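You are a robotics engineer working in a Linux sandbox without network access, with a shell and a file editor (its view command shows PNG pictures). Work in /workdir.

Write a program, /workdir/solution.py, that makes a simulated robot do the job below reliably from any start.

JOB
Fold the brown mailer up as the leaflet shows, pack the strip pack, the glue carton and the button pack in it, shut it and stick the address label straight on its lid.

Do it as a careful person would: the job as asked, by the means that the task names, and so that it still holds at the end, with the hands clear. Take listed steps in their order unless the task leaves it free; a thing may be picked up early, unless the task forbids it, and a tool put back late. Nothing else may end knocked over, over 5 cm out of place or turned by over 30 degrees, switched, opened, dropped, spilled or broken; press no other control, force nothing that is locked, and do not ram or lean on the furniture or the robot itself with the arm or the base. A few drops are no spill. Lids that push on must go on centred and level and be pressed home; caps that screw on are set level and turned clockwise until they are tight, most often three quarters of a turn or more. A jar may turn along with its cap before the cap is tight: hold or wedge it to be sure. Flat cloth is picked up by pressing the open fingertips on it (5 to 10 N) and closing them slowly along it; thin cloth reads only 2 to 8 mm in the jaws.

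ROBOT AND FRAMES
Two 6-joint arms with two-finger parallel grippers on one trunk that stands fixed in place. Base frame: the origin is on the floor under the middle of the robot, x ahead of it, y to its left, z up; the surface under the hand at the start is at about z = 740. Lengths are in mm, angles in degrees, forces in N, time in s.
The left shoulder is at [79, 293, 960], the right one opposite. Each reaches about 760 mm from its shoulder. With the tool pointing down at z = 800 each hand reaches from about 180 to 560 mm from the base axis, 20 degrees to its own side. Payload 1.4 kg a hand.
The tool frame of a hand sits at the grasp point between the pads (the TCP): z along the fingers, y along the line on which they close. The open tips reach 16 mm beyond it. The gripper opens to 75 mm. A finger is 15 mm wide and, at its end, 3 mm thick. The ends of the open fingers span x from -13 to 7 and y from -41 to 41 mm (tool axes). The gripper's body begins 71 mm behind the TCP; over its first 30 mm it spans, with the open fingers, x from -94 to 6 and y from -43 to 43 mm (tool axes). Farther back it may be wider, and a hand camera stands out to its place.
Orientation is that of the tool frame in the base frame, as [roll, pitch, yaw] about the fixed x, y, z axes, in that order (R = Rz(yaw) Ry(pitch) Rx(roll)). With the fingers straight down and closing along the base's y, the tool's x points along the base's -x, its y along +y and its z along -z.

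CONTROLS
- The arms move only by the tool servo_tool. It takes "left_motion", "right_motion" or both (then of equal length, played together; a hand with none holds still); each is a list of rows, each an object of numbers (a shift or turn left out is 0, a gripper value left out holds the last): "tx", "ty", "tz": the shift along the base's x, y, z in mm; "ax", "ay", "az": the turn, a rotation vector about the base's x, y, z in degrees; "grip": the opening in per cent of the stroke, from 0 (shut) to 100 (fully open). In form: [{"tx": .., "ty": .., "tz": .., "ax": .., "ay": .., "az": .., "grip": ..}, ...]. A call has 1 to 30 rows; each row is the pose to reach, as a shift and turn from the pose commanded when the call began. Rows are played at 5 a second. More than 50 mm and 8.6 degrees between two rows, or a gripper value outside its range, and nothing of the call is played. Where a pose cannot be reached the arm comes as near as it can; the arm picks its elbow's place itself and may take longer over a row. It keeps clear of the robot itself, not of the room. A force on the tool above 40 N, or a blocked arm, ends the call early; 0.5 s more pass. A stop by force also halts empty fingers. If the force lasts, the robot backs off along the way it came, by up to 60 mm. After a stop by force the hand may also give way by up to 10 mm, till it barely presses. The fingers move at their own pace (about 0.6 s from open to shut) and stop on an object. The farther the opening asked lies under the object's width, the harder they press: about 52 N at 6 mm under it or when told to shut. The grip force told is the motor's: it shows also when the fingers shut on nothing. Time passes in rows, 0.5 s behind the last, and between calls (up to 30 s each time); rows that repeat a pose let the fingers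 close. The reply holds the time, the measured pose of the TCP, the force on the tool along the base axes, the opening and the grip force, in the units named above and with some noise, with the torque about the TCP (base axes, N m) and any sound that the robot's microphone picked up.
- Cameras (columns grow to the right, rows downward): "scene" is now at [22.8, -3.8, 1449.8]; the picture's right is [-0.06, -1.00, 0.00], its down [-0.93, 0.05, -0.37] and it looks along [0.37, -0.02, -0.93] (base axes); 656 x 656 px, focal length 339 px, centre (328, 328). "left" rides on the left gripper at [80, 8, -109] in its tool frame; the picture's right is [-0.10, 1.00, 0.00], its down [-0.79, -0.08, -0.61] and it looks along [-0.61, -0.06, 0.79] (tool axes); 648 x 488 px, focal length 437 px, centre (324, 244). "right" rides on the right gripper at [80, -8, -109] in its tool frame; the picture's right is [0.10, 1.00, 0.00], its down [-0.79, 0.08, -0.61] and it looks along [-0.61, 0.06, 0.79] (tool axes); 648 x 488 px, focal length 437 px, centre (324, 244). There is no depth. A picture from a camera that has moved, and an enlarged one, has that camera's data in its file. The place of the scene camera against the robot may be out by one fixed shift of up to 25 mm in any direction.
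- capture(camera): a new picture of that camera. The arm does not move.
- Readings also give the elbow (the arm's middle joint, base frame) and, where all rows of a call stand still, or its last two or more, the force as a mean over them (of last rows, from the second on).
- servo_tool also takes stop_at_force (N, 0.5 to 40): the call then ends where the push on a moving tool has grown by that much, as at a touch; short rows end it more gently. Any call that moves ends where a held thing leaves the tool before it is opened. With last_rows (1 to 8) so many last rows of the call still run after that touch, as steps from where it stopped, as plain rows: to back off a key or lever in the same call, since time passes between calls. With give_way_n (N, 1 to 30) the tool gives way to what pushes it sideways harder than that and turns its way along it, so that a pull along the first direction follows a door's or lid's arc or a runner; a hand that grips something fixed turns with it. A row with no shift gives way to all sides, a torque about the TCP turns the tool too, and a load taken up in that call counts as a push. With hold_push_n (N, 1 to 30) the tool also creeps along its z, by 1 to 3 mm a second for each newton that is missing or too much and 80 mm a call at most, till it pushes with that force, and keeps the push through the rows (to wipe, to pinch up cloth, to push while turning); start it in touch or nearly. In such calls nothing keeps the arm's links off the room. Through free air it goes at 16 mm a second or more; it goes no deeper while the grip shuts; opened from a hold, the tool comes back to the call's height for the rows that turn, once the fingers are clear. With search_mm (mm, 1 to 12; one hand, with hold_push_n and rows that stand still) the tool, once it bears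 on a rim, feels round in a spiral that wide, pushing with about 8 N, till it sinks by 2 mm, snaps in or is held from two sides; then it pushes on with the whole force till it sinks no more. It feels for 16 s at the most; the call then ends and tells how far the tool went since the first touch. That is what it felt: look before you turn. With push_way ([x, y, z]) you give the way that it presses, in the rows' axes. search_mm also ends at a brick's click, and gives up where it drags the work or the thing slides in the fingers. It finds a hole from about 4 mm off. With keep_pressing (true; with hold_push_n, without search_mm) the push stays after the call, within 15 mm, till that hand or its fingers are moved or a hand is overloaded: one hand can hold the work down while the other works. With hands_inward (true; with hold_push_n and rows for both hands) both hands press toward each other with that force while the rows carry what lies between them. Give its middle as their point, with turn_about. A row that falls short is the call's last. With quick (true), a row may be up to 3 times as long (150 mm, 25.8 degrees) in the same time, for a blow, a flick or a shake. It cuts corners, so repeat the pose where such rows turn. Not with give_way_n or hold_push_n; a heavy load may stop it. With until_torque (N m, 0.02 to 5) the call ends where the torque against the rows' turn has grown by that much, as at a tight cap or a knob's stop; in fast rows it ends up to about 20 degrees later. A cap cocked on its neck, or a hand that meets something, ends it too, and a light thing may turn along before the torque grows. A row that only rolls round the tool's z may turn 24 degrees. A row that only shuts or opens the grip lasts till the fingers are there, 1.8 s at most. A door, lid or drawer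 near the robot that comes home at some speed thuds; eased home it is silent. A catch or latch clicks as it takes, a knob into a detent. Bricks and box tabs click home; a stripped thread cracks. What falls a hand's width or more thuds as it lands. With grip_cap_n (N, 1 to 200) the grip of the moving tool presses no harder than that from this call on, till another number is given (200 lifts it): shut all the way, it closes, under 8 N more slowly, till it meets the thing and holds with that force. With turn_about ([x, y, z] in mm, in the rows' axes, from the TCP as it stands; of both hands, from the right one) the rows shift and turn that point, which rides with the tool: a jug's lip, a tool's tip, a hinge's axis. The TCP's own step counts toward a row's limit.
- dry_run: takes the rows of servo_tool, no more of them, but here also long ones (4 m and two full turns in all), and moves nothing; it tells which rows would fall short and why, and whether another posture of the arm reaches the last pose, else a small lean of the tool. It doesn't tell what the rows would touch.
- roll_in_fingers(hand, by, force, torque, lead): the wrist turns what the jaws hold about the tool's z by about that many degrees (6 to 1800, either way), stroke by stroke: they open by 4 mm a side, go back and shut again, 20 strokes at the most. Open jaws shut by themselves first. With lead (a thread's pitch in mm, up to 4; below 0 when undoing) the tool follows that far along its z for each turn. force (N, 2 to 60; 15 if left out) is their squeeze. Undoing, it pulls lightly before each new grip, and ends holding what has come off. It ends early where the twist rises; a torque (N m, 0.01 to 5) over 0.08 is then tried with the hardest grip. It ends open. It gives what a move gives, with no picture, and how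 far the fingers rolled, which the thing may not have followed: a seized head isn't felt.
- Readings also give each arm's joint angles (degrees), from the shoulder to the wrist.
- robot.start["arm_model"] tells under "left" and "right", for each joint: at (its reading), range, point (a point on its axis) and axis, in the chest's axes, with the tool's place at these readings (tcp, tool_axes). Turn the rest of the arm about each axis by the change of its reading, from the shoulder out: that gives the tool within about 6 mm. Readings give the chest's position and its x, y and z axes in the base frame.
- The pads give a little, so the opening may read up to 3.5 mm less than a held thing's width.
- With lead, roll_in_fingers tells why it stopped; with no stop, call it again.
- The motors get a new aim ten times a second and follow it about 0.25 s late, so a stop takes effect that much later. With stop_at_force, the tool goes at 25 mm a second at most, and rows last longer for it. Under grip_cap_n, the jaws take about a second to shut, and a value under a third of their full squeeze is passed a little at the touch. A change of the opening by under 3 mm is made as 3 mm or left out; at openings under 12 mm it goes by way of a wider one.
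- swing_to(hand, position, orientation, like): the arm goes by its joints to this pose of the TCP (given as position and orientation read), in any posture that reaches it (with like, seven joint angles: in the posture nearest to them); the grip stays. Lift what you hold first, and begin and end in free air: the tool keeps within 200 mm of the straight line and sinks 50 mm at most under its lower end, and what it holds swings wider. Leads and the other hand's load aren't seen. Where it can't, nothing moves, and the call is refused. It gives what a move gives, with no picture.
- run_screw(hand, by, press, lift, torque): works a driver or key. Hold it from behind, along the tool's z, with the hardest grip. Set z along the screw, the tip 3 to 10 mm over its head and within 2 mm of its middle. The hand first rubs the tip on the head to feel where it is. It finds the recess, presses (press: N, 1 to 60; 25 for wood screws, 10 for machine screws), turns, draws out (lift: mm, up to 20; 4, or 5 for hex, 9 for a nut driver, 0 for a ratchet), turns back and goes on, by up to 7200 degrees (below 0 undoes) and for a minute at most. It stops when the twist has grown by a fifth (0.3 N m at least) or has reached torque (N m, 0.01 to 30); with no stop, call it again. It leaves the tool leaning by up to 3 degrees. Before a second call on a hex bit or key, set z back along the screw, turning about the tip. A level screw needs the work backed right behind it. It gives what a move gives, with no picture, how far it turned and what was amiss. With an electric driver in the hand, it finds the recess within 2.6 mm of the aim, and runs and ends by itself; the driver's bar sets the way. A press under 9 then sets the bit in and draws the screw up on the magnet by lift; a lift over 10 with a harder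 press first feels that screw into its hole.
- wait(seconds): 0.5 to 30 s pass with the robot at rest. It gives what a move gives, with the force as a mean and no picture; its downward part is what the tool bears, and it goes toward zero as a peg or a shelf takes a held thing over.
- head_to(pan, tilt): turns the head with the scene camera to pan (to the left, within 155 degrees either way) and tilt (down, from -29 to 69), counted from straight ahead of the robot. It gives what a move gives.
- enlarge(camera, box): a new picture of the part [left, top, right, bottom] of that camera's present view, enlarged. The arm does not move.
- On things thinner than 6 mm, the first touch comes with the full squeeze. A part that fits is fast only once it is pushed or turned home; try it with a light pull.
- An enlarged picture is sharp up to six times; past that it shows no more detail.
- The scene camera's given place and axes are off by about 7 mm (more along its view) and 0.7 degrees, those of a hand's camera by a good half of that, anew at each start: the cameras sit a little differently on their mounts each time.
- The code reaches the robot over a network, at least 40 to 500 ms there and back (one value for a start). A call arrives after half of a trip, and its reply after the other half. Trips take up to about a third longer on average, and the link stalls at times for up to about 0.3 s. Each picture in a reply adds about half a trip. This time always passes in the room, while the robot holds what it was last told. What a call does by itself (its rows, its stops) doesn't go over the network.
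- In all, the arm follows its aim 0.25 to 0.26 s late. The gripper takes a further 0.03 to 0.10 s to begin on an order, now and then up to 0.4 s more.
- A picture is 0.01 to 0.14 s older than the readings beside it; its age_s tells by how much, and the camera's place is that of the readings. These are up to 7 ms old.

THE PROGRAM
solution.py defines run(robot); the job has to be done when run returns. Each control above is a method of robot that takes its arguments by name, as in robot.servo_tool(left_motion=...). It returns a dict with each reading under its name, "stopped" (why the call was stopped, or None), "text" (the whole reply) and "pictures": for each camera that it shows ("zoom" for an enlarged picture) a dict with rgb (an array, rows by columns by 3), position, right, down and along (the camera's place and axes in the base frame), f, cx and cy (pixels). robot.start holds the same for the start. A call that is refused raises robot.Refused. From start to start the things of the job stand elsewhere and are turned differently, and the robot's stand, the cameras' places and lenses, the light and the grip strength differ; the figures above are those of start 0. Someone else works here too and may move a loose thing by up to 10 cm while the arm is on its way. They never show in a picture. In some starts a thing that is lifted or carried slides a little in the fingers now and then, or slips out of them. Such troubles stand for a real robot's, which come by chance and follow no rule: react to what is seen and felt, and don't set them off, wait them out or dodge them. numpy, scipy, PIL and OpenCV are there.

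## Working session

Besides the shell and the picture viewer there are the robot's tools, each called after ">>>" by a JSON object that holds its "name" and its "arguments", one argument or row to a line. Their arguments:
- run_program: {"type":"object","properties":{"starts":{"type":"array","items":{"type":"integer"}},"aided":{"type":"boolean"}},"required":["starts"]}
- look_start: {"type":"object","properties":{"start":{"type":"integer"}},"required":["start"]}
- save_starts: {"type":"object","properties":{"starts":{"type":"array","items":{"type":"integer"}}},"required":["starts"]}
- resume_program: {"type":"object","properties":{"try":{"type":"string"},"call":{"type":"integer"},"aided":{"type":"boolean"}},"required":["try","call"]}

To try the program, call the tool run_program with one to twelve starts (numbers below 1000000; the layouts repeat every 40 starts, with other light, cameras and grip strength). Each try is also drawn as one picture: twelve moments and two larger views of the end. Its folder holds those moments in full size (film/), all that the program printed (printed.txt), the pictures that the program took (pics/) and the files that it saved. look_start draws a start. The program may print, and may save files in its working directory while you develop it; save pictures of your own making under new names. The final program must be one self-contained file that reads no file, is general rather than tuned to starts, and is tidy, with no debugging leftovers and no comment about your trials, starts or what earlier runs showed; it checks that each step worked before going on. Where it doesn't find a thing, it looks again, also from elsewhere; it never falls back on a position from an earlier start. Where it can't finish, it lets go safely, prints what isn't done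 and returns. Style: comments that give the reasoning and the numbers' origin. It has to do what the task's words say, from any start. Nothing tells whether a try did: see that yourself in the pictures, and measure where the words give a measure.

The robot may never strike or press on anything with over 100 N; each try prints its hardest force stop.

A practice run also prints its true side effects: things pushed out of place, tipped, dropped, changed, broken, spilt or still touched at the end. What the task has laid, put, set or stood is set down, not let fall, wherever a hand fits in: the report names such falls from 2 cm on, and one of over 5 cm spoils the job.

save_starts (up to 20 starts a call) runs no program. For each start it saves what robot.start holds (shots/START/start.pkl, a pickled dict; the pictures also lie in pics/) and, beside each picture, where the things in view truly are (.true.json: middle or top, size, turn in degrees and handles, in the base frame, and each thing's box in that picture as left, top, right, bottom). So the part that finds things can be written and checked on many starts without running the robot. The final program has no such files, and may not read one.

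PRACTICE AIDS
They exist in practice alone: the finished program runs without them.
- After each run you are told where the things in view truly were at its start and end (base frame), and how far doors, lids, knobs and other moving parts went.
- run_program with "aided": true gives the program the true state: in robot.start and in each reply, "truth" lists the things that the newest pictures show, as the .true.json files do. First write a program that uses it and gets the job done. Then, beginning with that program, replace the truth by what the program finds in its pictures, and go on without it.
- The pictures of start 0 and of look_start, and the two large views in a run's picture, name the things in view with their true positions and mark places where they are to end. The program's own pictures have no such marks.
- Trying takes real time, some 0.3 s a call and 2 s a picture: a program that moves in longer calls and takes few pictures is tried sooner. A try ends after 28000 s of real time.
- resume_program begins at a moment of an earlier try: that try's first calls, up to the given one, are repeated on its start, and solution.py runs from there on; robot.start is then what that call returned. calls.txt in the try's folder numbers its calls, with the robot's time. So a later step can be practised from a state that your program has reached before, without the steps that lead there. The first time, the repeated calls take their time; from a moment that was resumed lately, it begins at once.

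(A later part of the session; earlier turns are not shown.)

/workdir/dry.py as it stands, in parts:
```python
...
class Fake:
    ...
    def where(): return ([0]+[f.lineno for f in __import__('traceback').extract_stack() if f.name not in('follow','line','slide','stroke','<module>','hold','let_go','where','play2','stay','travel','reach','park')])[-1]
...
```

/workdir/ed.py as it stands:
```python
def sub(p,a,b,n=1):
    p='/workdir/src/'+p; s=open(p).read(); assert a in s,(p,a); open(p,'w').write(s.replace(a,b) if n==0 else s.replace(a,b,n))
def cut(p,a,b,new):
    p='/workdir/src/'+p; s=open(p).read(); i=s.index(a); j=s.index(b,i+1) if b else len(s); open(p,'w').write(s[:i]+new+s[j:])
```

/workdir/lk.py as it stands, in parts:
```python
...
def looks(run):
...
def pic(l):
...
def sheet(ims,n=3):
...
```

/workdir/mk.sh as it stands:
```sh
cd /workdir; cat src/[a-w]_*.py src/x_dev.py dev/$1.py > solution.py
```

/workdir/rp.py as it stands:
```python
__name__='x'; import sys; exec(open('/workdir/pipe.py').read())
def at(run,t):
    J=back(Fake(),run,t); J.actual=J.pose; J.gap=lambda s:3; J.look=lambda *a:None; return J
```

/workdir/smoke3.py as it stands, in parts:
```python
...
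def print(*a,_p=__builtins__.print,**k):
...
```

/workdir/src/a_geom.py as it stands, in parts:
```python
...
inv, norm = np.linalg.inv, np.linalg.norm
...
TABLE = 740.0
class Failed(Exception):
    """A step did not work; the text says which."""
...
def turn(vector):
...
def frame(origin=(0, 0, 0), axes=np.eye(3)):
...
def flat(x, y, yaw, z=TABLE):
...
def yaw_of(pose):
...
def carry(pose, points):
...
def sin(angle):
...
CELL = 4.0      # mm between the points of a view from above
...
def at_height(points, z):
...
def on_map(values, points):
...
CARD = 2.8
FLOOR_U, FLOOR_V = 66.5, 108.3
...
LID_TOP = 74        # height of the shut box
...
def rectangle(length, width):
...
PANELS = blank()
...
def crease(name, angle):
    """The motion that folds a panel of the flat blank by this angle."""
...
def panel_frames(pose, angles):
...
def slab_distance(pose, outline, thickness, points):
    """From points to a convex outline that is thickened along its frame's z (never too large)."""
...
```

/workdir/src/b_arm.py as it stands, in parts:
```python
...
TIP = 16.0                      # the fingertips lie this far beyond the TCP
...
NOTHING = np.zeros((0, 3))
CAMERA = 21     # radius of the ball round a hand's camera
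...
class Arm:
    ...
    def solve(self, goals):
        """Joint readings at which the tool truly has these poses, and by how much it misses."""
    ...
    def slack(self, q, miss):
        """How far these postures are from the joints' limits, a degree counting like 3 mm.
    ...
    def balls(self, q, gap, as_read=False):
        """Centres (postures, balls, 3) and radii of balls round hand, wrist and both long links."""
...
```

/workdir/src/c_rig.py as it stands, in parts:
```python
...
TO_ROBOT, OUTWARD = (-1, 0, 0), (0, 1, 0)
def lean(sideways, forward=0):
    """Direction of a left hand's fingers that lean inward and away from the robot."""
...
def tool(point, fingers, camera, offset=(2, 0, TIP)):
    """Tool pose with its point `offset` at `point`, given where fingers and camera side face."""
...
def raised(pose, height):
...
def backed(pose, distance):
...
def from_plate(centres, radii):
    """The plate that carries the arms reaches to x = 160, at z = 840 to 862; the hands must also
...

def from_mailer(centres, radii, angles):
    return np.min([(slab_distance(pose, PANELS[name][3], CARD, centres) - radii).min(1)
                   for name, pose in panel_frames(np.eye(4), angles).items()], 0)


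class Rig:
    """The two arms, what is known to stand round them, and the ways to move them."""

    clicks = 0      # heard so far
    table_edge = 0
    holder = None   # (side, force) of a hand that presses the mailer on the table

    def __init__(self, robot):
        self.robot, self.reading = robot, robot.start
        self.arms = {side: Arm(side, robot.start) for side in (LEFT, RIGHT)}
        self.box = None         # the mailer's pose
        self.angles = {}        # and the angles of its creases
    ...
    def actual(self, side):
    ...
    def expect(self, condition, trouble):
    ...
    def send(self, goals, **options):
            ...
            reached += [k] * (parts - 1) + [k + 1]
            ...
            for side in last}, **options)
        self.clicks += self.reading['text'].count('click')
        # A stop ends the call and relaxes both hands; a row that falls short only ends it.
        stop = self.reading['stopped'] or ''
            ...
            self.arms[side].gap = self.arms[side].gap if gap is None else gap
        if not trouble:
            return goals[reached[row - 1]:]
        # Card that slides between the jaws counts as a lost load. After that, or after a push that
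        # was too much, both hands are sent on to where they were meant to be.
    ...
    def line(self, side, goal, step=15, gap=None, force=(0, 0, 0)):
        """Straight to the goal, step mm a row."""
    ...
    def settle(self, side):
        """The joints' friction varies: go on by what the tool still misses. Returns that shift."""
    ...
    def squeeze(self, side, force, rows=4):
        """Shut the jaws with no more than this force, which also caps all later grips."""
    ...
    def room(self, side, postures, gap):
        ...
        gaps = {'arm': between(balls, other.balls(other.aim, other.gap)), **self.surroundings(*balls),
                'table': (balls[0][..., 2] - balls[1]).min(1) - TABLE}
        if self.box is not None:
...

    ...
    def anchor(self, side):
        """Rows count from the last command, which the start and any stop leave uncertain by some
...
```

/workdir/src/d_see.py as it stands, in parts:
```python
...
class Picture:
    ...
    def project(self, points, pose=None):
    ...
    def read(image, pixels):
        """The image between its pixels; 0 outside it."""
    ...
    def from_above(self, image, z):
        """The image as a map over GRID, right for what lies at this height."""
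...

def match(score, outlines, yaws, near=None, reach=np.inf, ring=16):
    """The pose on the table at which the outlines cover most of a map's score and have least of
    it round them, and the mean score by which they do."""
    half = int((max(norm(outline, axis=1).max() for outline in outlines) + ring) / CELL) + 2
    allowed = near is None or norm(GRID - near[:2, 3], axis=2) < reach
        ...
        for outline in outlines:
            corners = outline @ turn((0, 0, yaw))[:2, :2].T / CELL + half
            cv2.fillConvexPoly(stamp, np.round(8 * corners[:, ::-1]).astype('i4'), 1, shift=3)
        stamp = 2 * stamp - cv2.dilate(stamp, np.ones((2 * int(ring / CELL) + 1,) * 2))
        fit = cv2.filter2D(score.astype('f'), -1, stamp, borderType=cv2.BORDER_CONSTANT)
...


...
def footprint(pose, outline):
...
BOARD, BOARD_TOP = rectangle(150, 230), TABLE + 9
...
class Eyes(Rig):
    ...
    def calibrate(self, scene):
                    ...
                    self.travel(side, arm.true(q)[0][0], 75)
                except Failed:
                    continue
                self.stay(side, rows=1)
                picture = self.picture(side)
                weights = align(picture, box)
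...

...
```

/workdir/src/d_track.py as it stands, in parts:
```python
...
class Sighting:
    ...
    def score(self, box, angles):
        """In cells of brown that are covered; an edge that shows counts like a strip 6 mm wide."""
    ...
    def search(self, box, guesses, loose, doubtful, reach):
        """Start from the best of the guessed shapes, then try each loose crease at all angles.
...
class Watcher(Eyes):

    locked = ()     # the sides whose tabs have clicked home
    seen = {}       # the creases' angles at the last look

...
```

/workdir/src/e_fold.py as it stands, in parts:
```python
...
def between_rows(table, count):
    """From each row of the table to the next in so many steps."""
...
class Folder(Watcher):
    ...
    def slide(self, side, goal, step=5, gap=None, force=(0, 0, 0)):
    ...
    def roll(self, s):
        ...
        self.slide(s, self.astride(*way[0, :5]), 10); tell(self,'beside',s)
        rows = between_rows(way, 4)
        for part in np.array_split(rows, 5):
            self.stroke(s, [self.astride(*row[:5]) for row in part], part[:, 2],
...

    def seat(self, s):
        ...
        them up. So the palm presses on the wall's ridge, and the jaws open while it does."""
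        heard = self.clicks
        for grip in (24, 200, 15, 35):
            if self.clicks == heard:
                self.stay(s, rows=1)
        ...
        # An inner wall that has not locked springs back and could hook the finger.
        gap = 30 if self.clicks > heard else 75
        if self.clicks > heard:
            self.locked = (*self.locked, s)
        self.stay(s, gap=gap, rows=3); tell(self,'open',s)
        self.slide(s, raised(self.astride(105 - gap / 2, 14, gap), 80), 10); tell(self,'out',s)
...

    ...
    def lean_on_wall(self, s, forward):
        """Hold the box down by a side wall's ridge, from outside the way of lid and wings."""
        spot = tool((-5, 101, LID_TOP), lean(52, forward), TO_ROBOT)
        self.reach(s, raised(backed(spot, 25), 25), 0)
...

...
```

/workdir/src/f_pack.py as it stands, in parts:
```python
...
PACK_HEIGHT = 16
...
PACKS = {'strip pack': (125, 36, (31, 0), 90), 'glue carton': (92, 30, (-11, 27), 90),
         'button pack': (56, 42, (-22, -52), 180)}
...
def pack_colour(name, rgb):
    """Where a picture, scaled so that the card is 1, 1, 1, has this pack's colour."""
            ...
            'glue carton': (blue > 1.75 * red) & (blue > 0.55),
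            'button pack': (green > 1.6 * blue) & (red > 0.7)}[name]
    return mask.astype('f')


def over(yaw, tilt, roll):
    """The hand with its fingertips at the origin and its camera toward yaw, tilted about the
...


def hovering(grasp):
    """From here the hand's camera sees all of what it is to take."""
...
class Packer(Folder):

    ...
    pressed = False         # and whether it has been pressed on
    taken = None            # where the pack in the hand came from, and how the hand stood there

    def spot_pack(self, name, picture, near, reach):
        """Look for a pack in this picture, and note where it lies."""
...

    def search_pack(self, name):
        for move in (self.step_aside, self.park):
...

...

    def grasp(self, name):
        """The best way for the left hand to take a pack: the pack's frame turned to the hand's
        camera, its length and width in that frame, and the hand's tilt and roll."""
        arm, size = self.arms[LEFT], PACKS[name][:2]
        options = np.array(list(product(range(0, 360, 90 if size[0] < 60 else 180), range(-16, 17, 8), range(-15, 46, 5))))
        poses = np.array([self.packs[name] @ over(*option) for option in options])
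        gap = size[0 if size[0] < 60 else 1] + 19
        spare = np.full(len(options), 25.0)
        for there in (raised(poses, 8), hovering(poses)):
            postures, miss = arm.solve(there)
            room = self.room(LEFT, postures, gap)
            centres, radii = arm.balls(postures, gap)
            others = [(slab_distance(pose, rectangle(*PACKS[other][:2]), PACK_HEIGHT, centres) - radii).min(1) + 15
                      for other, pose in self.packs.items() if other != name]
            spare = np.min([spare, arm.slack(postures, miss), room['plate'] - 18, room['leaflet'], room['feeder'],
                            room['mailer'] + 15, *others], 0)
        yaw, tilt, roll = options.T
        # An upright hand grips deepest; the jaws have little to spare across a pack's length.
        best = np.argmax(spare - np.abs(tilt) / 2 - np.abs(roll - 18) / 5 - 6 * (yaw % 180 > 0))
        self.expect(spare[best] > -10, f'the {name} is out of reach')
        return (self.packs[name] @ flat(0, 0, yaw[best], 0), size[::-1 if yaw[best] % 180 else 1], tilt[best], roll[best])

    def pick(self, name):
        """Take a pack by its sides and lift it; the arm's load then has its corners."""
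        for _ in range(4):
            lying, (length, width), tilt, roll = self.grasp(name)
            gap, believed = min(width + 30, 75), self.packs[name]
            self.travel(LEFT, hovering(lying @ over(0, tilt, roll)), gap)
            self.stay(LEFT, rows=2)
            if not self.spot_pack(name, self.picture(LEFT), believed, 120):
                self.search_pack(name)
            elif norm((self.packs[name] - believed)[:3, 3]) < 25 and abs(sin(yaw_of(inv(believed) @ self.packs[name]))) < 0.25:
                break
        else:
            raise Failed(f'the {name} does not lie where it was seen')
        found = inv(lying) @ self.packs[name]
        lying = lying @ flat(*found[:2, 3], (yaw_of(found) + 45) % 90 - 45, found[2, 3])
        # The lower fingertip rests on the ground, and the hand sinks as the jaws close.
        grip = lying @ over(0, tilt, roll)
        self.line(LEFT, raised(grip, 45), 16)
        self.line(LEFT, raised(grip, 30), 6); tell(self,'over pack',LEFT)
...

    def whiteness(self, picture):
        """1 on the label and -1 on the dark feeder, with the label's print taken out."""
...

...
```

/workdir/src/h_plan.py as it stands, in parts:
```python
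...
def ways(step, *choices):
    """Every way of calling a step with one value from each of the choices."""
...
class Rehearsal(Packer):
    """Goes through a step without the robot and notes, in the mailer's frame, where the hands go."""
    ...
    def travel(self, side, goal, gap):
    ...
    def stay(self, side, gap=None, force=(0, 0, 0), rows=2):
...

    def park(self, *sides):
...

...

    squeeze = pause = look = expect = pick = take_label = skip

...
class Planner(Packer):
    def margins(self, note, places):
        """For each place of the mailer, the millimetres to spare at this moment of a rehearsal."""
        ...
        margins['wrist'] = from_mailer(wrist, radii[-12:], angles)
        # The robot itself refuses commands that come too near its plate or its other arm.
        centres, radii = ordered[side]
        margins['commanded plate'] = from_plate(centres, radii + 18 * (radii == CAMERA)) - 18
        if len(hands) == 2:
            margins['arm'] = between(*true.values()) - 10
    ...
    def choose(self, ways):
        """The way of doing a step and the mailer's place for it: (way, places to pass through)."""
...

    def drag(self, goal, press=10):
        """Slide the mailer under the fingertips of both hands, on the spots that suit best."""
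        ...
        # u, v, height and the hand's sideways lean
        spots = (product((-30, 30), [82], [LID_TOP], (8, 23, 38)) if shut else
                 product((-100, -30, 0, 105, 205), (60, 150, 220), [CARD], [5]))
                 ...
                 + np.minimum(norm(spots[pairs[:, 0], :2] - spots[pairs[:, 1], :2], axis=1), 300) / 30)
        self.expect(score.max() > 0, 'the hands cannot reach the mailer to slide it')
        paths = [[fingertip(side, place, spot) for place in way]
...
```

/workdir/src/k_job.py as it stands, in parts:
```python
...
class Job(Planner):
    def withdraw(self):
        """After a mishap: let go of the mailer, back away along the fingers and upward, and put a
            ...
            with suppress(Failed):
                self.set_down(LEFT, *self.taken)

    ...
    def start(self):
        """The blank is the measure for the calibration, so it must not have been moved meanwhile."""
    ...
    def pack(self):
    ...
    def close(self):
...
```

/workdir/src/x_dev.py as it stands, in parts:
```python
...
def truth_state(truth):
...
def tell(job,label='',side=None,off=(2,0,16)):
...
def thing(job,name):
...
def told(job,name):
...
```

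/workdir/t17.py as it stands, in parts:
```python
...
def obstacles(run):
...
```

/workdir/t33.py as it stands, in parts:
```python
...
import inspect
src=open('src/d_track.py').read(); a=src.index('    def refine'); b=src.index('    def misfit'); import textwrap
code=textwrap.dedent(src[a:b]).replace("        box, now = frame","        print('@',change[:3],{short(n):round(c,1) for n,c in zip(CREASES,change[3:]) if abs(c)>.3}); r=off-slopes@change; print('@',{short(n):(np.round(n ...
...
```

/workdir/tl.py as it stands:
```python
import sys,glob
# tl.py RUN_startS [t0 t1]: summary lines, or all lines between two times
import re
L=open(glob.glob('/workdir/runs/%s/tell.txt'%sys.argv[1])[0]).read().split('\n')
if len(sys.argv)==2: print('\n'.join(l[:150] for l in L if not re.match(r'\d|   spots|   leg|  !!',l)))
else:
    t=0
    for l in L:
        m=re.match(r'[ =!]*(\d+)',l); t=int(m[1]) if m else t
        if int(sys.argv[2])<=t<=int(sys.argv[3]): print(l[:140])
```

```bash
cd /workdir; python3 tl.py 104_start52 1668 1710 | cut -c1-130; ls runs/104_start40/film; python3 tl.py 104_start64 1780 1842 | grep -A7 "opened" | cut -c1-130; cat lk.py | head -30
```

```text
1668 hold [-2.4 -1.5  1.7] F26 Rtop=94
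1676 touch [ 0.1  1.3 -4.5] F25
1678 8 53 lag [-4.1 -2.9  0.9] off [-0.3  0.1  6.4]  F26 tuck=56 lid=9
1679 14 64 lag [-3.5 -2.9 -0.5] off [-2.4 -1.7  6.2]  F26 tuck=67 lid=14
1680 21 76 lag [-0.9 -3.4  2.6] off [-2.9 -3.7  7.7]  F26 tuck=80 lid=22
1681 28 87 lag [-2.  -4.7 -5.8] off [-4.2 -6.5  4.3]  F25 tuck=82 lid=27
1683 35 98 lag [ 2.6 -3.8 -3.2] off [-2.6 -8.8  2.3]  F25 tuck=92 lid=35
1684 42 110 lag [ 4.5 -4.2  0.1] off [  0.2 -11.4   2.4]  F25 tuck=102 lid=42
1685 42 110 lag [ 3.5 -4.7  3.4] off [  2.3 -14.2   4.5]  F26 tuck=104
1688 clamped 49.2 11.1 [ 0.3 16.  -4.6] F25 tuck=114
1689 lid 50 gap 49.2 [ 1.9 11.2 -2.5] F25 lid=51
1690 lid 59 gap 49.0 [ 2.4 11.6 -2. ] F25 lid=59
1692 lid 68 gap 48.2 [ 2.3 12.   0.4] F25 lid=66
1694 opened [11.1  2.1  1.2] F25 tuck=104 lid=64
1696 alone [ 0.6 -3.6  1.3] box[440.9  36.   24.    4. ] Rtop=91 lid=69 Rinn=89
1698 down [ 0.9 -6.5  4.7] box[440.7  34.4  24.2   4. ] lid=91 tuck=89
1700 pressed [ 1.7 -7.5  0.7] box[441.9  33.   24.    3. ] Rtop=88 Rinn=91
1703 off [-0.2  1.8 -4.6] box[440.   28.3  23.4   5. ]
   1710 [464. -50.  16.] lid=93 tuck=85  mis[279.   0.]
Laying the label on: the hands cannot reach the mailer to slide it
    1709.6  [[0, -2, 1, 1, -1, 1], [-1, -2, 1, 2, 2, -1], [7, 2, 2], [6, 0, 2]] []
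00_0s.png
01_64s.png
02_124s.png
03_195s.png
04_289s.png
05_461s.png
06_715s.png
07_932s.png
08_1153s.png
09_1352s.png
10_1557s.png
11_1912s.png
1825 opened [12.8  0.3  1.8] F24 tuck=104 lid=64
1828 alone [10.9 -0.   2.5]
1830 down [ 7.4  0.7 -2.1] tuck=89 lid=90
1832 pressed [ 7.1  1.6 -4.5]
1835 off [ 4.3 -0.6 -4.1]
   1842 [417.  34.  23.] lid=93 tuck=86  
== 1841.8 Laying the label on () (26,)
exec(open('/workdir/rp.py').read())
import glob
def looks(run):
    if os.path.exists('runs/%s/looks.pks'%run):
        L=[]; f=open('runs/%s/looks.pks'%run,'rb')
        while f.peek(): L.append(pickle.load(f))
    else: L=pickle.load(open('runs/%s/looks.pkl'%run,'rb'))
    for l in L:
        l['shot']['rgb']=cv2.imdecode(l['shot']['rgb'],-1); l['clear']=cv2.imdecode(l['clear'],-1).astype('f')/255
    return L
def pic(l):
    p=Picture(l['shot']); p.pose=l['pose']; p.clear=l['clear']; return p
def overlay(l,box=None,angles=None,size=440,lines=True):
    p=pic(l); im=l['shot']['rgb'].copy()
    if lines:
      for n,F in panel_frames(l['box'] if box is None else box,l['angles'] if angles is None else angles).items():
        cv2.polylines(im,[((p.project(carry(F,at_height(PANELS[n][3],1.4)))-.5)*8).astype('i4')],True,(0,255,255),1,cv2.LINE_AA,3)
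    k=size/max(im.shape); im=cv2.resize(im,None,fx=k,fy=k,interpolation=cv2.INTER_AREA); o=np.zeros((size,size,3),'u1'); o[:im.shape[0],:im.shape[1]]=im; return o
def sheet(ims,n=3):
    ims=list(ims); ims+=[0*ims[0]]*(-len(ims)%n); cv2.imwrite('v/m.png',np.vstack([np.hstack(ims[k:k+n]) for k in range(0,len(ims),n)])[...,::-1])
```

```bash
cd /workdir; cat tb.py | head -30; cat > t45.py <<'E'
from rp import *
exec(open('tb.py').read().split('\n',1)[1]) if 0 else None
J=at('104_start52',1719); print(J.box[:2,3],yaw_of(J.box),J.angles['lid'])
notes=Rehearsal(J,ways(Packer.lay_label)[0]).notes
print(why(J,notes,J.box)); way,route=J.choose(ways(Packer.lay_label)); print(J.why,[np.r_[r[:2,3],yaw_of(r)] for r in route])
E
python3 t45.py
```

```text
exec(open('/workdir/pipe.py').read())
def tab(step,angles,*choices,**k):
    J=Planner(Fake()); J.angles=angles
    for v in product(*choices):
        print(v); table(J,Rehearsal(J,lambda r:step(r,*v)).notes,**dict(dict(xs=range(320,481,40)),**k))
[463.7 -50.2] 15.750613397573495 90.99544948346283
{'feeder': 15}
(15, 34) [array([453.7, -35.2,  15.8]), array([443.7, -20.2,  15.8]), array([443.7,  -5.2,  19.8]), array([433.7,   9.8,  23.8])]
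```

```bash
cd /workdir; cat > t45.py <<'E'
from rp import *
import inspect
J=at('104_start52',1719)
src=open('src/h_plan.py').read(); src=src[src.index('    def drag'):]; import textwrap
src=textwrap.dedent(src).replace("    self.expect(score.max() > 0","    print(spots[:,:2].T,worth,apart.max(),score.max()); raise Failed()\n    self.expect(score.max() > 0")
exec(src)
try: drag(J,flat(433.7,9.8,23.8))
except Failed as e: print(e)
print(J.angles)
E
python3 t45.py
```

```text
[[-30 -30 -30  30  30  30]
 [-82 -82 -82 -82 -82 -82]] {1: array([-26.6,  15.4,  15.8, -26.7,  14.4,  11.5]), -1: array([13.7, 13.2,  7.6, 15.7, 14.6,  7.5])} -20.466227993681464 -63.46622799368146

{'tilt': 0, 'front': np.float64(88.06800287164423), 'back': np.float64(91.49143785002646), 'lid': np.float64(90.99544948346283), 'tuck': np.float64(88.0), ('front ear', 1): np.float64(85.38029308702127), ('back ear', 1): np.float64(82.71679191743007), ('wing', 1): np.float64(100.48139574507339), ('outer', 1): np.float64(89.79609285887913), ('top', 1): np.float64(81.04027178362487), ('inner', 1): np.float64(98.15922205105704), ('front ear', -1): np.float64(84.28572866469077), ('back ear', -1): np.float64(85.67310914728822), ('wing', -1): np.float64(92.7497548936394), ('outer', -1): np.float64(89.88897882745648), ('top', -1): np.float64(81.18671459259181), ('inner', -1): np.float64(98.72047399732985)}
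```

```bash
cd /workdir
cat > e1.py <<'E'
exec(open('/workdir/ed.py').read())
sub('c_rig.py',"    clicks = 0      # heard so far\n","    rolled = None   # the side wall that was rolled last\n    locked = ()     # and those whose tabs have been heard to click home\n")
sub('c_rig.py',"""        self.clicks += self.reading['text'].count('click')
""","""        if 'click' in self.reading['text'] and self.rolled not in (None, *self.locked):
            self.locked = (*self.locked, self.rolled)
""")
sub('c_rig.py',"""        if not trouble:
            return goals[reached[row - 1]:]
""","""        shortfall = re.search(r'short by ([\\d.]+) mm and ([\\d.]+)', trouble)
        if not trouble or not stop and max(map(float, shortfall.groups())) < 4.5:
            for side in last:
                self.arms[side].adrift |= bool(trouble)
            return goals[reached[row - 1]:]
""")
sub('d_track.py',"    locked = ()     # the sides whose tabs have clicked home\n","")
sub('e_fold.py',"""        heard = self.clicks
        for grip in (24, 200, 15, 35):
            if self.clicks == heard:""","""        for grip in (24, 200, 15, 35):
            if s not in self.locked:""")
sub('e_fold.py',"""        gap = 30 if self.clicks > heard else 75
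        if self.clicks > heard:
            self.locked = (*self.locked, s)
""","""        gap = 30 if s in self.locked else 75
""")
sub('e_fold.py',"""        rows = between_rows(way, 4)
        for part in np.array_split(rows, 5):""","""        rows, self.rolled = between_rows(way, 4), s
        for part in np.array_split(rows, 5):""")
sub('e_fold.py','''        """Hold the box down by a side wall's ridge, from outside the way of lid and wings."""
        spot = tool((-5, 101, LID_TOP), lean(52, forward), TO_ROBOT)''','''        """Hold the box down by a side wall's ridge, from outside the way of lid and wings. The
        fingers' edge lies aslant, for along the ridge it would wedge itself into a crease."""
        spot = tool((-5, 101, LID_TOP), lean(42, forward), (-1, -0.8, 0))''')
sub('h_plan.py',"product((-30, 30), [82], [LID_TOP], (8, 23, 38))","product((-30, 30), (62, 82), [LID_TOP], (8, 23, 38))")
# plate as the robot itself judges it
sub('c_rig.py',"""def from_mailer(centres""",'''def from_refusal(centres, radii):
    """The robot itself refuses commands that come near its plate, the camera most of all."""
    return from_plate(centres, radii + 18 * (radii == CAMERA)) - 18


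def from_mailer(centres''')
sub('c_rig.py',"""                'table': (balls[0][..., 2] - balls[1]).min(1) - TABLE}""","""                'table': (balls[0][..., 2] - balls[1]).min(1) - TABLE,
                'refusal': from_refusal(*self.arms[side].balls(postures, gap, as_read=True)) + 15}""")
sub('h_plan.py',"""        # The robot itself refuses commands that come too near its plate or its other arm.
        centres, radii = ordered[side]
        margins['commanded plate'] = from_plate(centres, radii + 18 * (radii == CAMERA)) - 18
""","""        margins['refusal'] = from_refusal(*ordered[side])
""")
sub('d_see.py',"""                except Failed:
                    continue
                self.stay(side, rows=1)""","""                except Failed:
                    self.anchor(side)
                    continue
                self.stay(side, rows=1)""")
# match with smear
sub('d_see.py','''def match(score, outlines, yaws, near=None, reach=np.inf, ring=16):
    """The pose on the table at which the outlines cover most of a map's score and have least of
    it round them, and the mean score by which they do."""
    half = int((max(norm(outline, axis=1).max() for outline in outlines) + ring) / CELL) + 2''','''def match(score, outlines, yaws, near=None, reach=np.inf, ring=16, smear=(0, 0)):
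    """The pose on the table at which the outlines cover most of a map's score and have least of
    it round them, and the mean score by which they do. A thick thing that is seen aslant is
    smeared out by so much to either side."""
    half = int((max(norm(outline, axis=1).max() for outline in outlines) + ring + norm(smear)) / CELL) + 2''')
sub('d_see.py','''            corners = outline @ turn((0, 0, yaw))[:2, :2].T / CELL + half
            cv2.fillConvexPoly(stamp, np.round(8 * corners[:, ::-1]).astype('i4'), 1, shift=3)''','''            corners = outline @ turn((0, 0, yaw))[:2, :2].T
            corners = np.vstack([corners - smear, corners + smear]) / CELL + half
            cv2.fillConvexPoly(stamp, cv2.convexHull(np.round(8 * corners[:, ::-1]).astype('i4')), 1, shift=3)''')
E
python3 e1.py; sh mk.sh f1
cat > t46.py <<'E'
exec(open('lk.py').read())
ims=[]
for s in (42,47,54,52,78,64):
    run='104_start%d'%s; T=open('runs/%s/tell.txt'%run).read()
    t0=float(re.search(r'== ([\d.]+) Packing the button',T)[1]) if 'Packing the button' in T else 1290
    l=[l for l in looks(run) if l['t']>t0+1][0]; p=pic(l)
    c=p.project(carry(l['box'],[(u,v,z) for u,v in rectangle(140,220) for z in (0,75)])); (a,b),(c,d)=c.min(0).astype(int),c.max(0).astype(int)
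    m=np.dstack([pack_colour(n,p.rgb/l['card']) for n in PACKS])
    ims.append(np.vstack([cv2.resize(l['shot']['rgb'][b:d,a:c],(300,220)),cv2.resize((m[b:d,a:c]*255).astype('u1'),(300,220))]))
sheet(ims,3)
E
python3 t46.py
```

```text
(no output)
```

View /workdir/v/m.png

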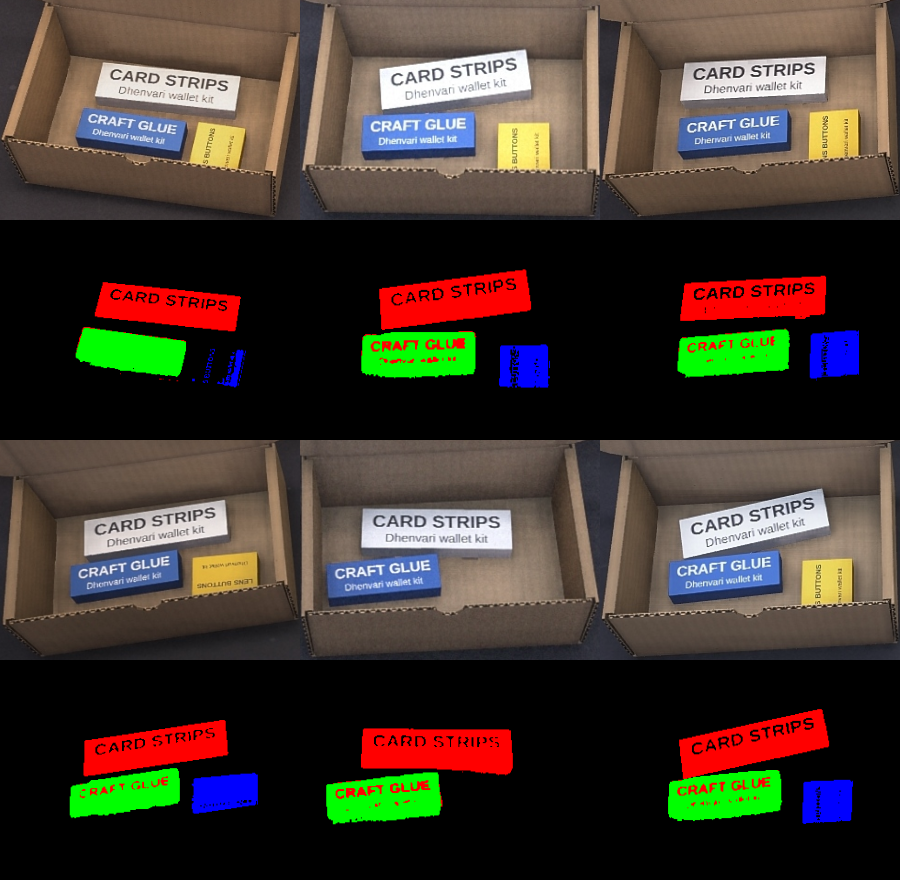

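```bash
cd /workdir; cat > t46.py <<'E'
exec(open('lk.py').read())
for s in (42,47,54,52,64,40):
    run='104_start%d'%s; T=open('runs/%s/tell.txt'%run).read()
    t0=float(re.search(r'== ([\d.]+) Packing the button',T)[1])
    l=[l for l in looks(run) if l['t']>t0+1][0]; p=pic(l); r=p.rgb/l['card']+.05
    y=p.read(r,p.project(carry(l['box'],[(u,v,18) for u in range(-12,-2,2) for v in range(-62,-42,2)])))
    c=p.read(r,p.project(carry(l['box'],[(u,v,z) for u,z in((-68,20),(-68,50),(66,40),(66,120),(60,3)) for v in range(-80,80,4)])))
    print(s,l['card'].round(),'yellow',np.median(y,0).round(2).tolist(),np.percentile(y[:,1]/y[:,2],[10,50,90]).round(2).tolist(),'card',np.percentile(c[:,1]/c[:,2],[50,99]).round(2).tolist())
E
python3 t46.py; cat t33.py | head -30
```

```text
42 [206. 166. 125.] yellow [1.190000057220459, 1.3300000429153442, 0.8799999952316284] [1.46, 1.51, 1.56] card [0.95, 1.0]
47 [215. 186. 157.] yellow [1.2300000190734863, 1.3600000143051147, 0.800000011920929] [1.61, 1.69, 1.74] card [0.95, 0.99]
54 [194. 161. 131.] yellow [1.309999942779541, 1.3899999856948853, 0.7300000190734863] [1.62, 1.86, 1.93] card [1.0, 1.04]
52 [172. 143. 114.] yellow [1.350000023841858, 1.3300000429153442, 0.6600000262260437] [1.53, 1.96, 2.18] card [0.95, 0.99]
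64 [184. 162. 139.] yellow [1.3300000429153442, 1.3700000047683716, 0.7099999785423279] [1.72, 1.91, 1.96] card [0.97, 1.0]
40 [202. 170. 141.] yellow [1.2999999523162842, 1.3200000524520874, 0.6499999761581421] [1.57, 2.04, 2.11] card [0.96, 0.98]
exec(open('/workdir/lk.py').read())
r,t=sys.argv[1].split(':'); L=looks(r); l=min(L,key=lambda l:abs(l['t']-float(t)))
J=back(Fake(),r,max(x for x in pickle.load(open('runs/%s/states.pkl'%r,'rb')) if x<=l['t']))
S=Sighting(pic(l),l['card'],J.obstacles,()); f=lambda b,a:(np.r_[b[:2,3],yaw_of(b)],{short(k):int(v) for k,v in a.items() if abs(v)>2},int(S.score(b,a)),round(S.misfit(b,a),3))
T=J.offset@l['true']['M'],l['true']['angles']
print('true',f(*T)); print('before',f(*l['before'])); print('got',f(l['box'],l['angles']))
R=S.refine(*T,['front'],(6,4,3)); print('ref',f(*R))
b=S.place(*l['before'],50); print('placed',f(b,l['before'][1])); a=l['before'][1]
for reach in (20,12,6,4): b,a=S.refine(b,a,['front'],(reach,)); print(reach,f(b,a))
sheet([overlay(l,*T,size=650),overlay(l,*R,size=650)],2)
ims=[]
for bb,aa in (T,R):
    im=l['shot']['rgb']; _,P,Ac,ln,o,_=S.edges(bb,aa); px=S.picture.project(P); lo=px.min(0).astype(int)-12; hi=px.max(0).astype(int)+12; k=640/max(hi-lo)
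    im=cv2.resize(im[lo[1]:hi[1],lo[0]:hi[0]],None,fx=k,fy=k,interpolation=cv2.INTER_CUBIC)
    for p,q in zip(px,o): cv2.circle(im,(((p-lo)*k-.5)*8).astype(int).tolist(),10,(0,255,255) if q else (255,0,255),-1,cv2.LINE_AA,3)
    z=np.zeros((650,650,3),'u1'); z[:im.shape[0],:im.shape[1]]=im; ims.append(z)
sheet(ims,2); print(R[1]['tilt'])
self=S; box,angles=T; reach=6
seen, points, across, length, outline, _ = self.edges(box, angles)
offsets = np.linspace(-reach, reach, 41)
pixels = self.picture.project(points[:, None] + offsets[:, None] * across[:, None])
tint = self.picture.read(self.tint, pixels)
parted = (2 * np.cumsum(tint, 1) - tint.sum(1, keepdims=True)) / 41
st=self.strength(points, across, offsets); worth = np.minimum(st, 0.9)
worth *= np.where(outline[:, None], np.clip(parted + 0.3, 0, 1), reach < 7) * (1 - 0.4 * np.abs(offsets) / reach)
off=offsets[worth.argmax(1)]
for k,n in enumerate(PANELS):
    m=(OWNERS[seen]==k)&outline
    if m.sum()>8: print('@',short(n),m.sum(),np.percentile(off[m],[10,50,90]),np.median(offsets[st[m].argmax(1)]),np.median(offsets[parted[m].argmax(1)]),np.median(st[m].max(1)).round(1))
for i in range(3): box,angles=S.refine(box,angles,['front'],(6,)); print('@',f(box,angles))
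```

```bash
cd /workdir; cat > e2.py <<'E'
exec(open('/workdir/ed.py').read())
sub('f_pack.py',"(green > 1.6 * blue) & (red > 0.7)","(green > 1.3 * blue) & (red > 0.7)")
sub('f_pack.py',"def over(yaw, tilt, roll):",'''def match_pack(name, picture, card, near, reach, yaws=range(0, 180, 3), elsewhere=False):
    """The pose at which the picture shows this pack, lying as high as near does; or None.
    The cells marked as elsewhere are not searched."""
    outline, ray = rectangle(*PACKS[name][:2]), (near - picture.pose)[:3, 3]
    # The white pack's sides are too dark to show; those of the others do.
    depth = PACK_HEIGHT / 2 * (0.3 if name == 'strip pack' else 1)
    z = near[2, 3] + PACK_HEIGHT - depth
    # Closing takes away the print on the pack.
    colour = cv2.morphologyEx(picture.from_above(pack_colour(name, picture.rgb / card), z), cv2.MORPH_CLOSE, np.ones((3, 3)))
    score = np.where(elsewhere, -1, (2 * colour - 1) * picture.from_above(picture.clear, z))
    pose = match(score, [outline], yaws, near, reach, 8, depth * ray[:2] / ray[2])[0]
    inside = score[footprint(pose, outline)]
    # A quarter of the pack must show, and most of what shows must have its colour.
    if np.mean(inside > 0) > max(0.25, 2 * np.mean(inside < 0)):
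        return raised(pose, near[2, 3] - TABLE)


def over(yaw, tilt, roll):''')
cut('f_pack.py',"    def spot_pack(","    def search_pack(",'''    def in_box(self, pose):
        return np.all(np.abs(carry(inv(self.box), pose[:3, 3])[:2]) < (FLOOR_U, FLOOR_V))

    def spot_pack(self, name, picture, near, reach):
        """Look for a pack in this picture, and note where it lies."""
        for panel, pose in panel_frames(self.box, self.angles).items():
            corners = carry(pose, at_height(PANELS[panel][3], 0))
            if not picture.camera and corners[:, 2].max() > TABLE + 40:
                corners[:, 2] = np.maximum(corners[:, 2], TABLE + PACK_HEIGHT)
                cv2.fillConvexPoly(picture.clear, picture.project(corners).astype('i4'), 0)
        elsewhere = (self.obstacles['leaflet'][0] < 10) | (self.obstacles['feeder'][0] < 30)
        # The second pass knows better how high it lies and from where it is seen.
        for reach in (reach, 30):
            near = match_pack(name, picture, self.cards[picture.camera], near, reach, elsewhere=elsewhere)
            if near is None:
                return False
            near[2, 3] = BOARD_TOP if on_map(self.obstacles['board'][0], near[:2, 3]) == 0 else TABLE + CARD * self.in_box(near)
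        self.packs[name] = near
        return True

''')
cut('f_pack.py',"    def grasp(self, name):","    def whiteness(",'''    def grasp(self, name):
        """The best way for the left hand to take a pack: the pack's frame turned to the hand's
        camera, the pack's length and width in that frame, and the hand's tilt and roll."""
        arm, size, lying = self.arms[LEFT], PACKS[name][:2], self.packs[name]
        # Jaws that close a little aslant turn the pack to suit them; that lengthens the reach.
        yaws = [yaw + aslant for yaw in range(0, 360, 90 if size[0] < 60 else 180) for aslant in (-14, 0, 14)]
        options = np.array(list(product(yaws, range(-18, 19, 6), range(-15, 46, 5))))
        poses = np.array([lying @ over(*option) for option in options])
        gap = size[0 if size[0] < 60 else 1] + 19
        spare = np.full(len(options), 25.0)
        for there in (raised(poses, 8), raised(poses, 100) if self.in_box(lying) else hovering(poses)):
            postures, miss = arm.solve(there)
            room = self.room(LEFT, postures, gap)
            centres, radii = arm.balls(postures, gap)
            others = [(slab_distance(pose, rectangle(*PACKS[other][:2]), PACK_HEIGHT, centres) - radii).min(1) + 15
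                      for other, pose in self.packs.items() if other != name]
            # With the elbow under 40 degrees the joints' friction reads like a blow.
            spare = np.min([spare, arm.slack(postures, miss), 2 * (postures[:, 2] - 42), room['refusal'] - 15,
                            room['leaflet'], room['feeder'], 3 * room['mailer'], *others], 0)
        yaw, tilt, roll = options.T
        # An upright hand grips deepest; the jaws have little to spare across a pack's length.
        crosswise = np.abs(sin(yaw)) > 0.5
        best = np.argmax(spare - np.abs(tilt) / 2 - np.abs(roll - 18) / 5 - 6 * crosswise - 12 * (yaw % 90 > 0))
        self.expect(spare[best] > -25, f'the {name} is out of reach')
        return lying @ flat(0, 0, yaw[best], 0), size[::-1 if crosswise[best] else 1], tilt[best], roll[best]

    def find_again(self, name):
        """Make sure with the hand's camera that a pack has not been moved."""
        for _ in range(4):
            lying, (_, width), tilt, roll = self.grasp(name)
            self.travel(LEFT, hovering(lying @ over(0, tilt, roll)), min(width + 30, 75))
            self.stay(LEFT, rows=2)
            if not self.spot_pack(name, self.picture(LEFT), lying, 120):
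                self.search_pack(name)
            elif norm((self.packs[name] - lying)[:3, 3]) < 30:
                return
        raise Failed(f'the {name} does not lie where it was seen')

    def pick(self, name):
        """Take a pack by its sides and lift it; the arm's load then has its corners."""
        inside = self.in_box(self.packs[name])
        if not inside:
            self.find_again(name)
        lying, size, tilt, roll = self.grasp(name); print('   grasp',name,lying[:3,3],yaw_of(inv(self.packs[name])@lying),tilt,roll); told(self,name)
        # The lower fingertip rests on the ground, and the hand sinks as the jaws close.
        grip = lying @ over(0, tilt, roll)
        self.travel(LEFT, raised(grip, 100 if inside else 50), min(size[1] + (16 if inside else 30), 75))
        self.line(LEFT, raised(grip, 40), 12)
        self.line(LEFT, raised(grip, 28), 6); tell(self,'over pack',LEFT)
        grip = self.settle(LEFT) @ grip
        self.line(LEFT, raised(grip, abs(sin(tilt)) * size[1] / 2 - 3), 5); tell(self,'at pack',LEFT)
        self.squeeze(LEFT, 40, 7); tell(self,'gripped %.1f'%self.gap(LEFT),LEFT)
        self.expect(abs(self.gap(LEFT) - size[1]) < 7, f'the {name} is not between the fingers')
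        self.held = (name, size, roll)
        self.note_load(np.eye(4))
        self.taken = (lying, over(0, tilt, roll))
        self.line(LEFT, raised(grip, 40), 8); tell(self,'lifted %.1f %.0fN'%(self.gap(LEFT),self.reading['left_grasp_force']),LEFT)
        self.line(LEFT, raised(grip, 100) if lying[2, 3] < BOARD_TOP else backed(raised(grip, 40), 50))

    def note_load(self, pose):
        """The pack has this pose from where it should be between the fingertips."""
        _, size, roll = self.held
        corners = [(x, y, z) for x, y in rectangle(*size) for z in (0, PACK_HEIGHT)]
        self.arms[LEFT].load = carry(inv(over(0, 0, roll)) @ pose, corners)

    def holds_pack(self):
        if self.gap(LEFT) < 10:
            self.arms[LEFT].load = NOTHING
        return len(self.arms[LEFT].load) > 0

    def look_at_load(self):
        """A pack that was seen aslant is not gripped quite in its middle, and it may slide. So the
        hand's picture is read as if the pack lay on the table under the fingertips."""
        name, size, roll = self.held
        picture, under = self.picture(LEFT), flat(500, 0, 0)
        picture.pose = under @ over(0, 0, roll) @ inv(self.actual(LEFT)) @ picture.pose
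        seen = match_pack(name, picture, self.cards[LEFT], under, 45, [90 * (size[0] < size[1])]); print('   load',name,seen is not None and (inv(under)@seen)[:2,3])
        if seen is not None:
            self.note_load(frame((seen[0, 3] - under[0, 3], 0, 0)))

    def set_down(self, place, hand):
        """Lower the pack on to this place until it or a fingertip touches, and let go."""
        def touching():
            points = carry(hand, [*self.arms[LEFT].load, (2, width / 2, TIP), (2, -width / 2, TIP)])
            return place @ frame((*-points[:8, :2].mean(0), -points[:, 2].min())) @ hand

        width = self.gap(LEFT)
        self.travel(LEFT, raised(touching(), 100), 0); tell(self,'above %.1f'%self.gap(LEFT),LEFT)
        self.expect(self.holds_pack(), 'the pack has slipped out of the fingers')
        self.look_at_load()
        pose = touching()
        self.line(LEFT, raised(pose, 95), 12)
        self.line(LEFT, raised(pose, 45), 12)
        self.line(LEFT, raised(pose, 30), 6); tell(self,'low %.1f'%self.gap(LEFT),LEFT)
        pose = self.settle(LEFT) @ pose
        self.line(LEFT, raised(pose, -3), 6); tell(self,'down %.1f'%self.gap(LEFT),LEFT)
        self.expect(self.actual(LEFT)[2, 3] < pose[2, 3] + 22, 'the pack has caught on something')
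        self.arms[LEFT].load = NOTHING
        self.stay(LEFT, gap=width + 9, rows=3)
        self.line(LEFT, raised(pose, 95), 12); tell(self,'off',LEFT)

    def put_in(self, name, tilt, roll):
        """The hand leans away from the nearest wall."""
        *_, (u, v), yaw = PACKS[name]
        if not self.holds_pack():
            self.pick(name)
        self.set_down(self.box @ frame((u, v, CARD)), over(yaw, tilt, roll))

''')
sub('f_pack.py',"    taken = None            # where the pack in the hand came from, and how the hand stood there\n","    held = None             # the pack in the hand: its name, its size along and across the jaws, the hand's roll\n    taken = None            # where it came from, and how the hand stood there\n")
sub('k_job.py',"self.set_down(LEFT, *self.taken)","self.set_down(*self.taken)")
sub('h_plan.py',"squeeze = pause = look = expect = pick = take_label = skip","squeeze = pause = look = expect = pick = look_at_load = take_label = skip")
E
python3 e2.py
cat > dev/p2.py <<'E'
def trial(robot):
    job=Job(robot); job.start(); P=[]
    def picture(self,side=None,around=None,_p=Eyes.picture):
        rb=self.robot; got=[]
        class R:
            def capture(s,**k): got.append(rb.capture(**k)); return got[-1]
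            def enlarge(s,**k): got.append(rb.enlarge(**k)); return got[-1]
        self.robot=R()
        try: p=_p(self,side,around)
        finally: self.robot=rb
        self.reading=dict(self.reading,truth=got[-1].get('truth'))
        if side:
            shot=got[-1]['pictures']['left']
            P.append(dict(shot=dict(shot,rgb=cv2.imencode('.jpg',shot['rgb'],[1,97])[1]),pose=p.pose,clear=cv2.imencode('.png',(255*p.clear).astype('u1'))[1],card=self.cards[1],truth=got[-1].get('truth'),hand=self.actual(1),held=self.held if len(self.arms[1].load) else None,name=name))
            pickle.dump(P,open('hand.pkl','wb'))
        return p
    Eyes.picture=picture
    for name, tilt, rolls in zip(PACKS, (-21, -9, 10), ((5, 24), (0, 30), (14, 24))):
        try:
            roll = np.clip(job.grasp(name)[3], *rolls)
            job.pick(name); *_, (u, v), yaw = PACKS[name]
            place=flat(410+u,20+v,0,TABLE+CARD); job.set_down(place,over(yaw,tilt,roll)); job.park(1); job.picture()
            t=thing(job,name); M=truth_state(job.reading['truth'])[0]; o=(job.box@inv(M))[:2]@np.r_[t['centre'],1] if M is not None else t['centre'][:2]
            print(name,'miss',o-place[:2,3],t['yaw'])
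        except Failed as e: print(name,e); job.withdraw(); job.park(1)
E
sh mk.sh p2; python3 t44.py | head -30
```

```text
3 butto [557. 458.] yaw-101 t0 r20 J3=54 sl[93. 65.]
15 strip [672. 358.] yaw117 t-18 r40 J3=54 sl[92. 99.]
21 strip [659. 387.] yaw-97 t18 r40 J3=52 sl[85. 72.]
24 strip [630. 622.] yaw-166 t-6 r45 J3=53 sl[ 89. 196.]
30 strip [661. 310.] yaw-103 t18 r35 J3=52 sl[87. 74.]
36 strip [617. 342.] yaw-89 t12 r20 J3=54 sl[80. 61.]
37 butto [644. 519.] yaw179 t0 r40 J3=54 sl[ 92. 181.]
38 strip [732. 330.] yaw141 t-18 r45 J3=45 sl[ 65. 169.]
```

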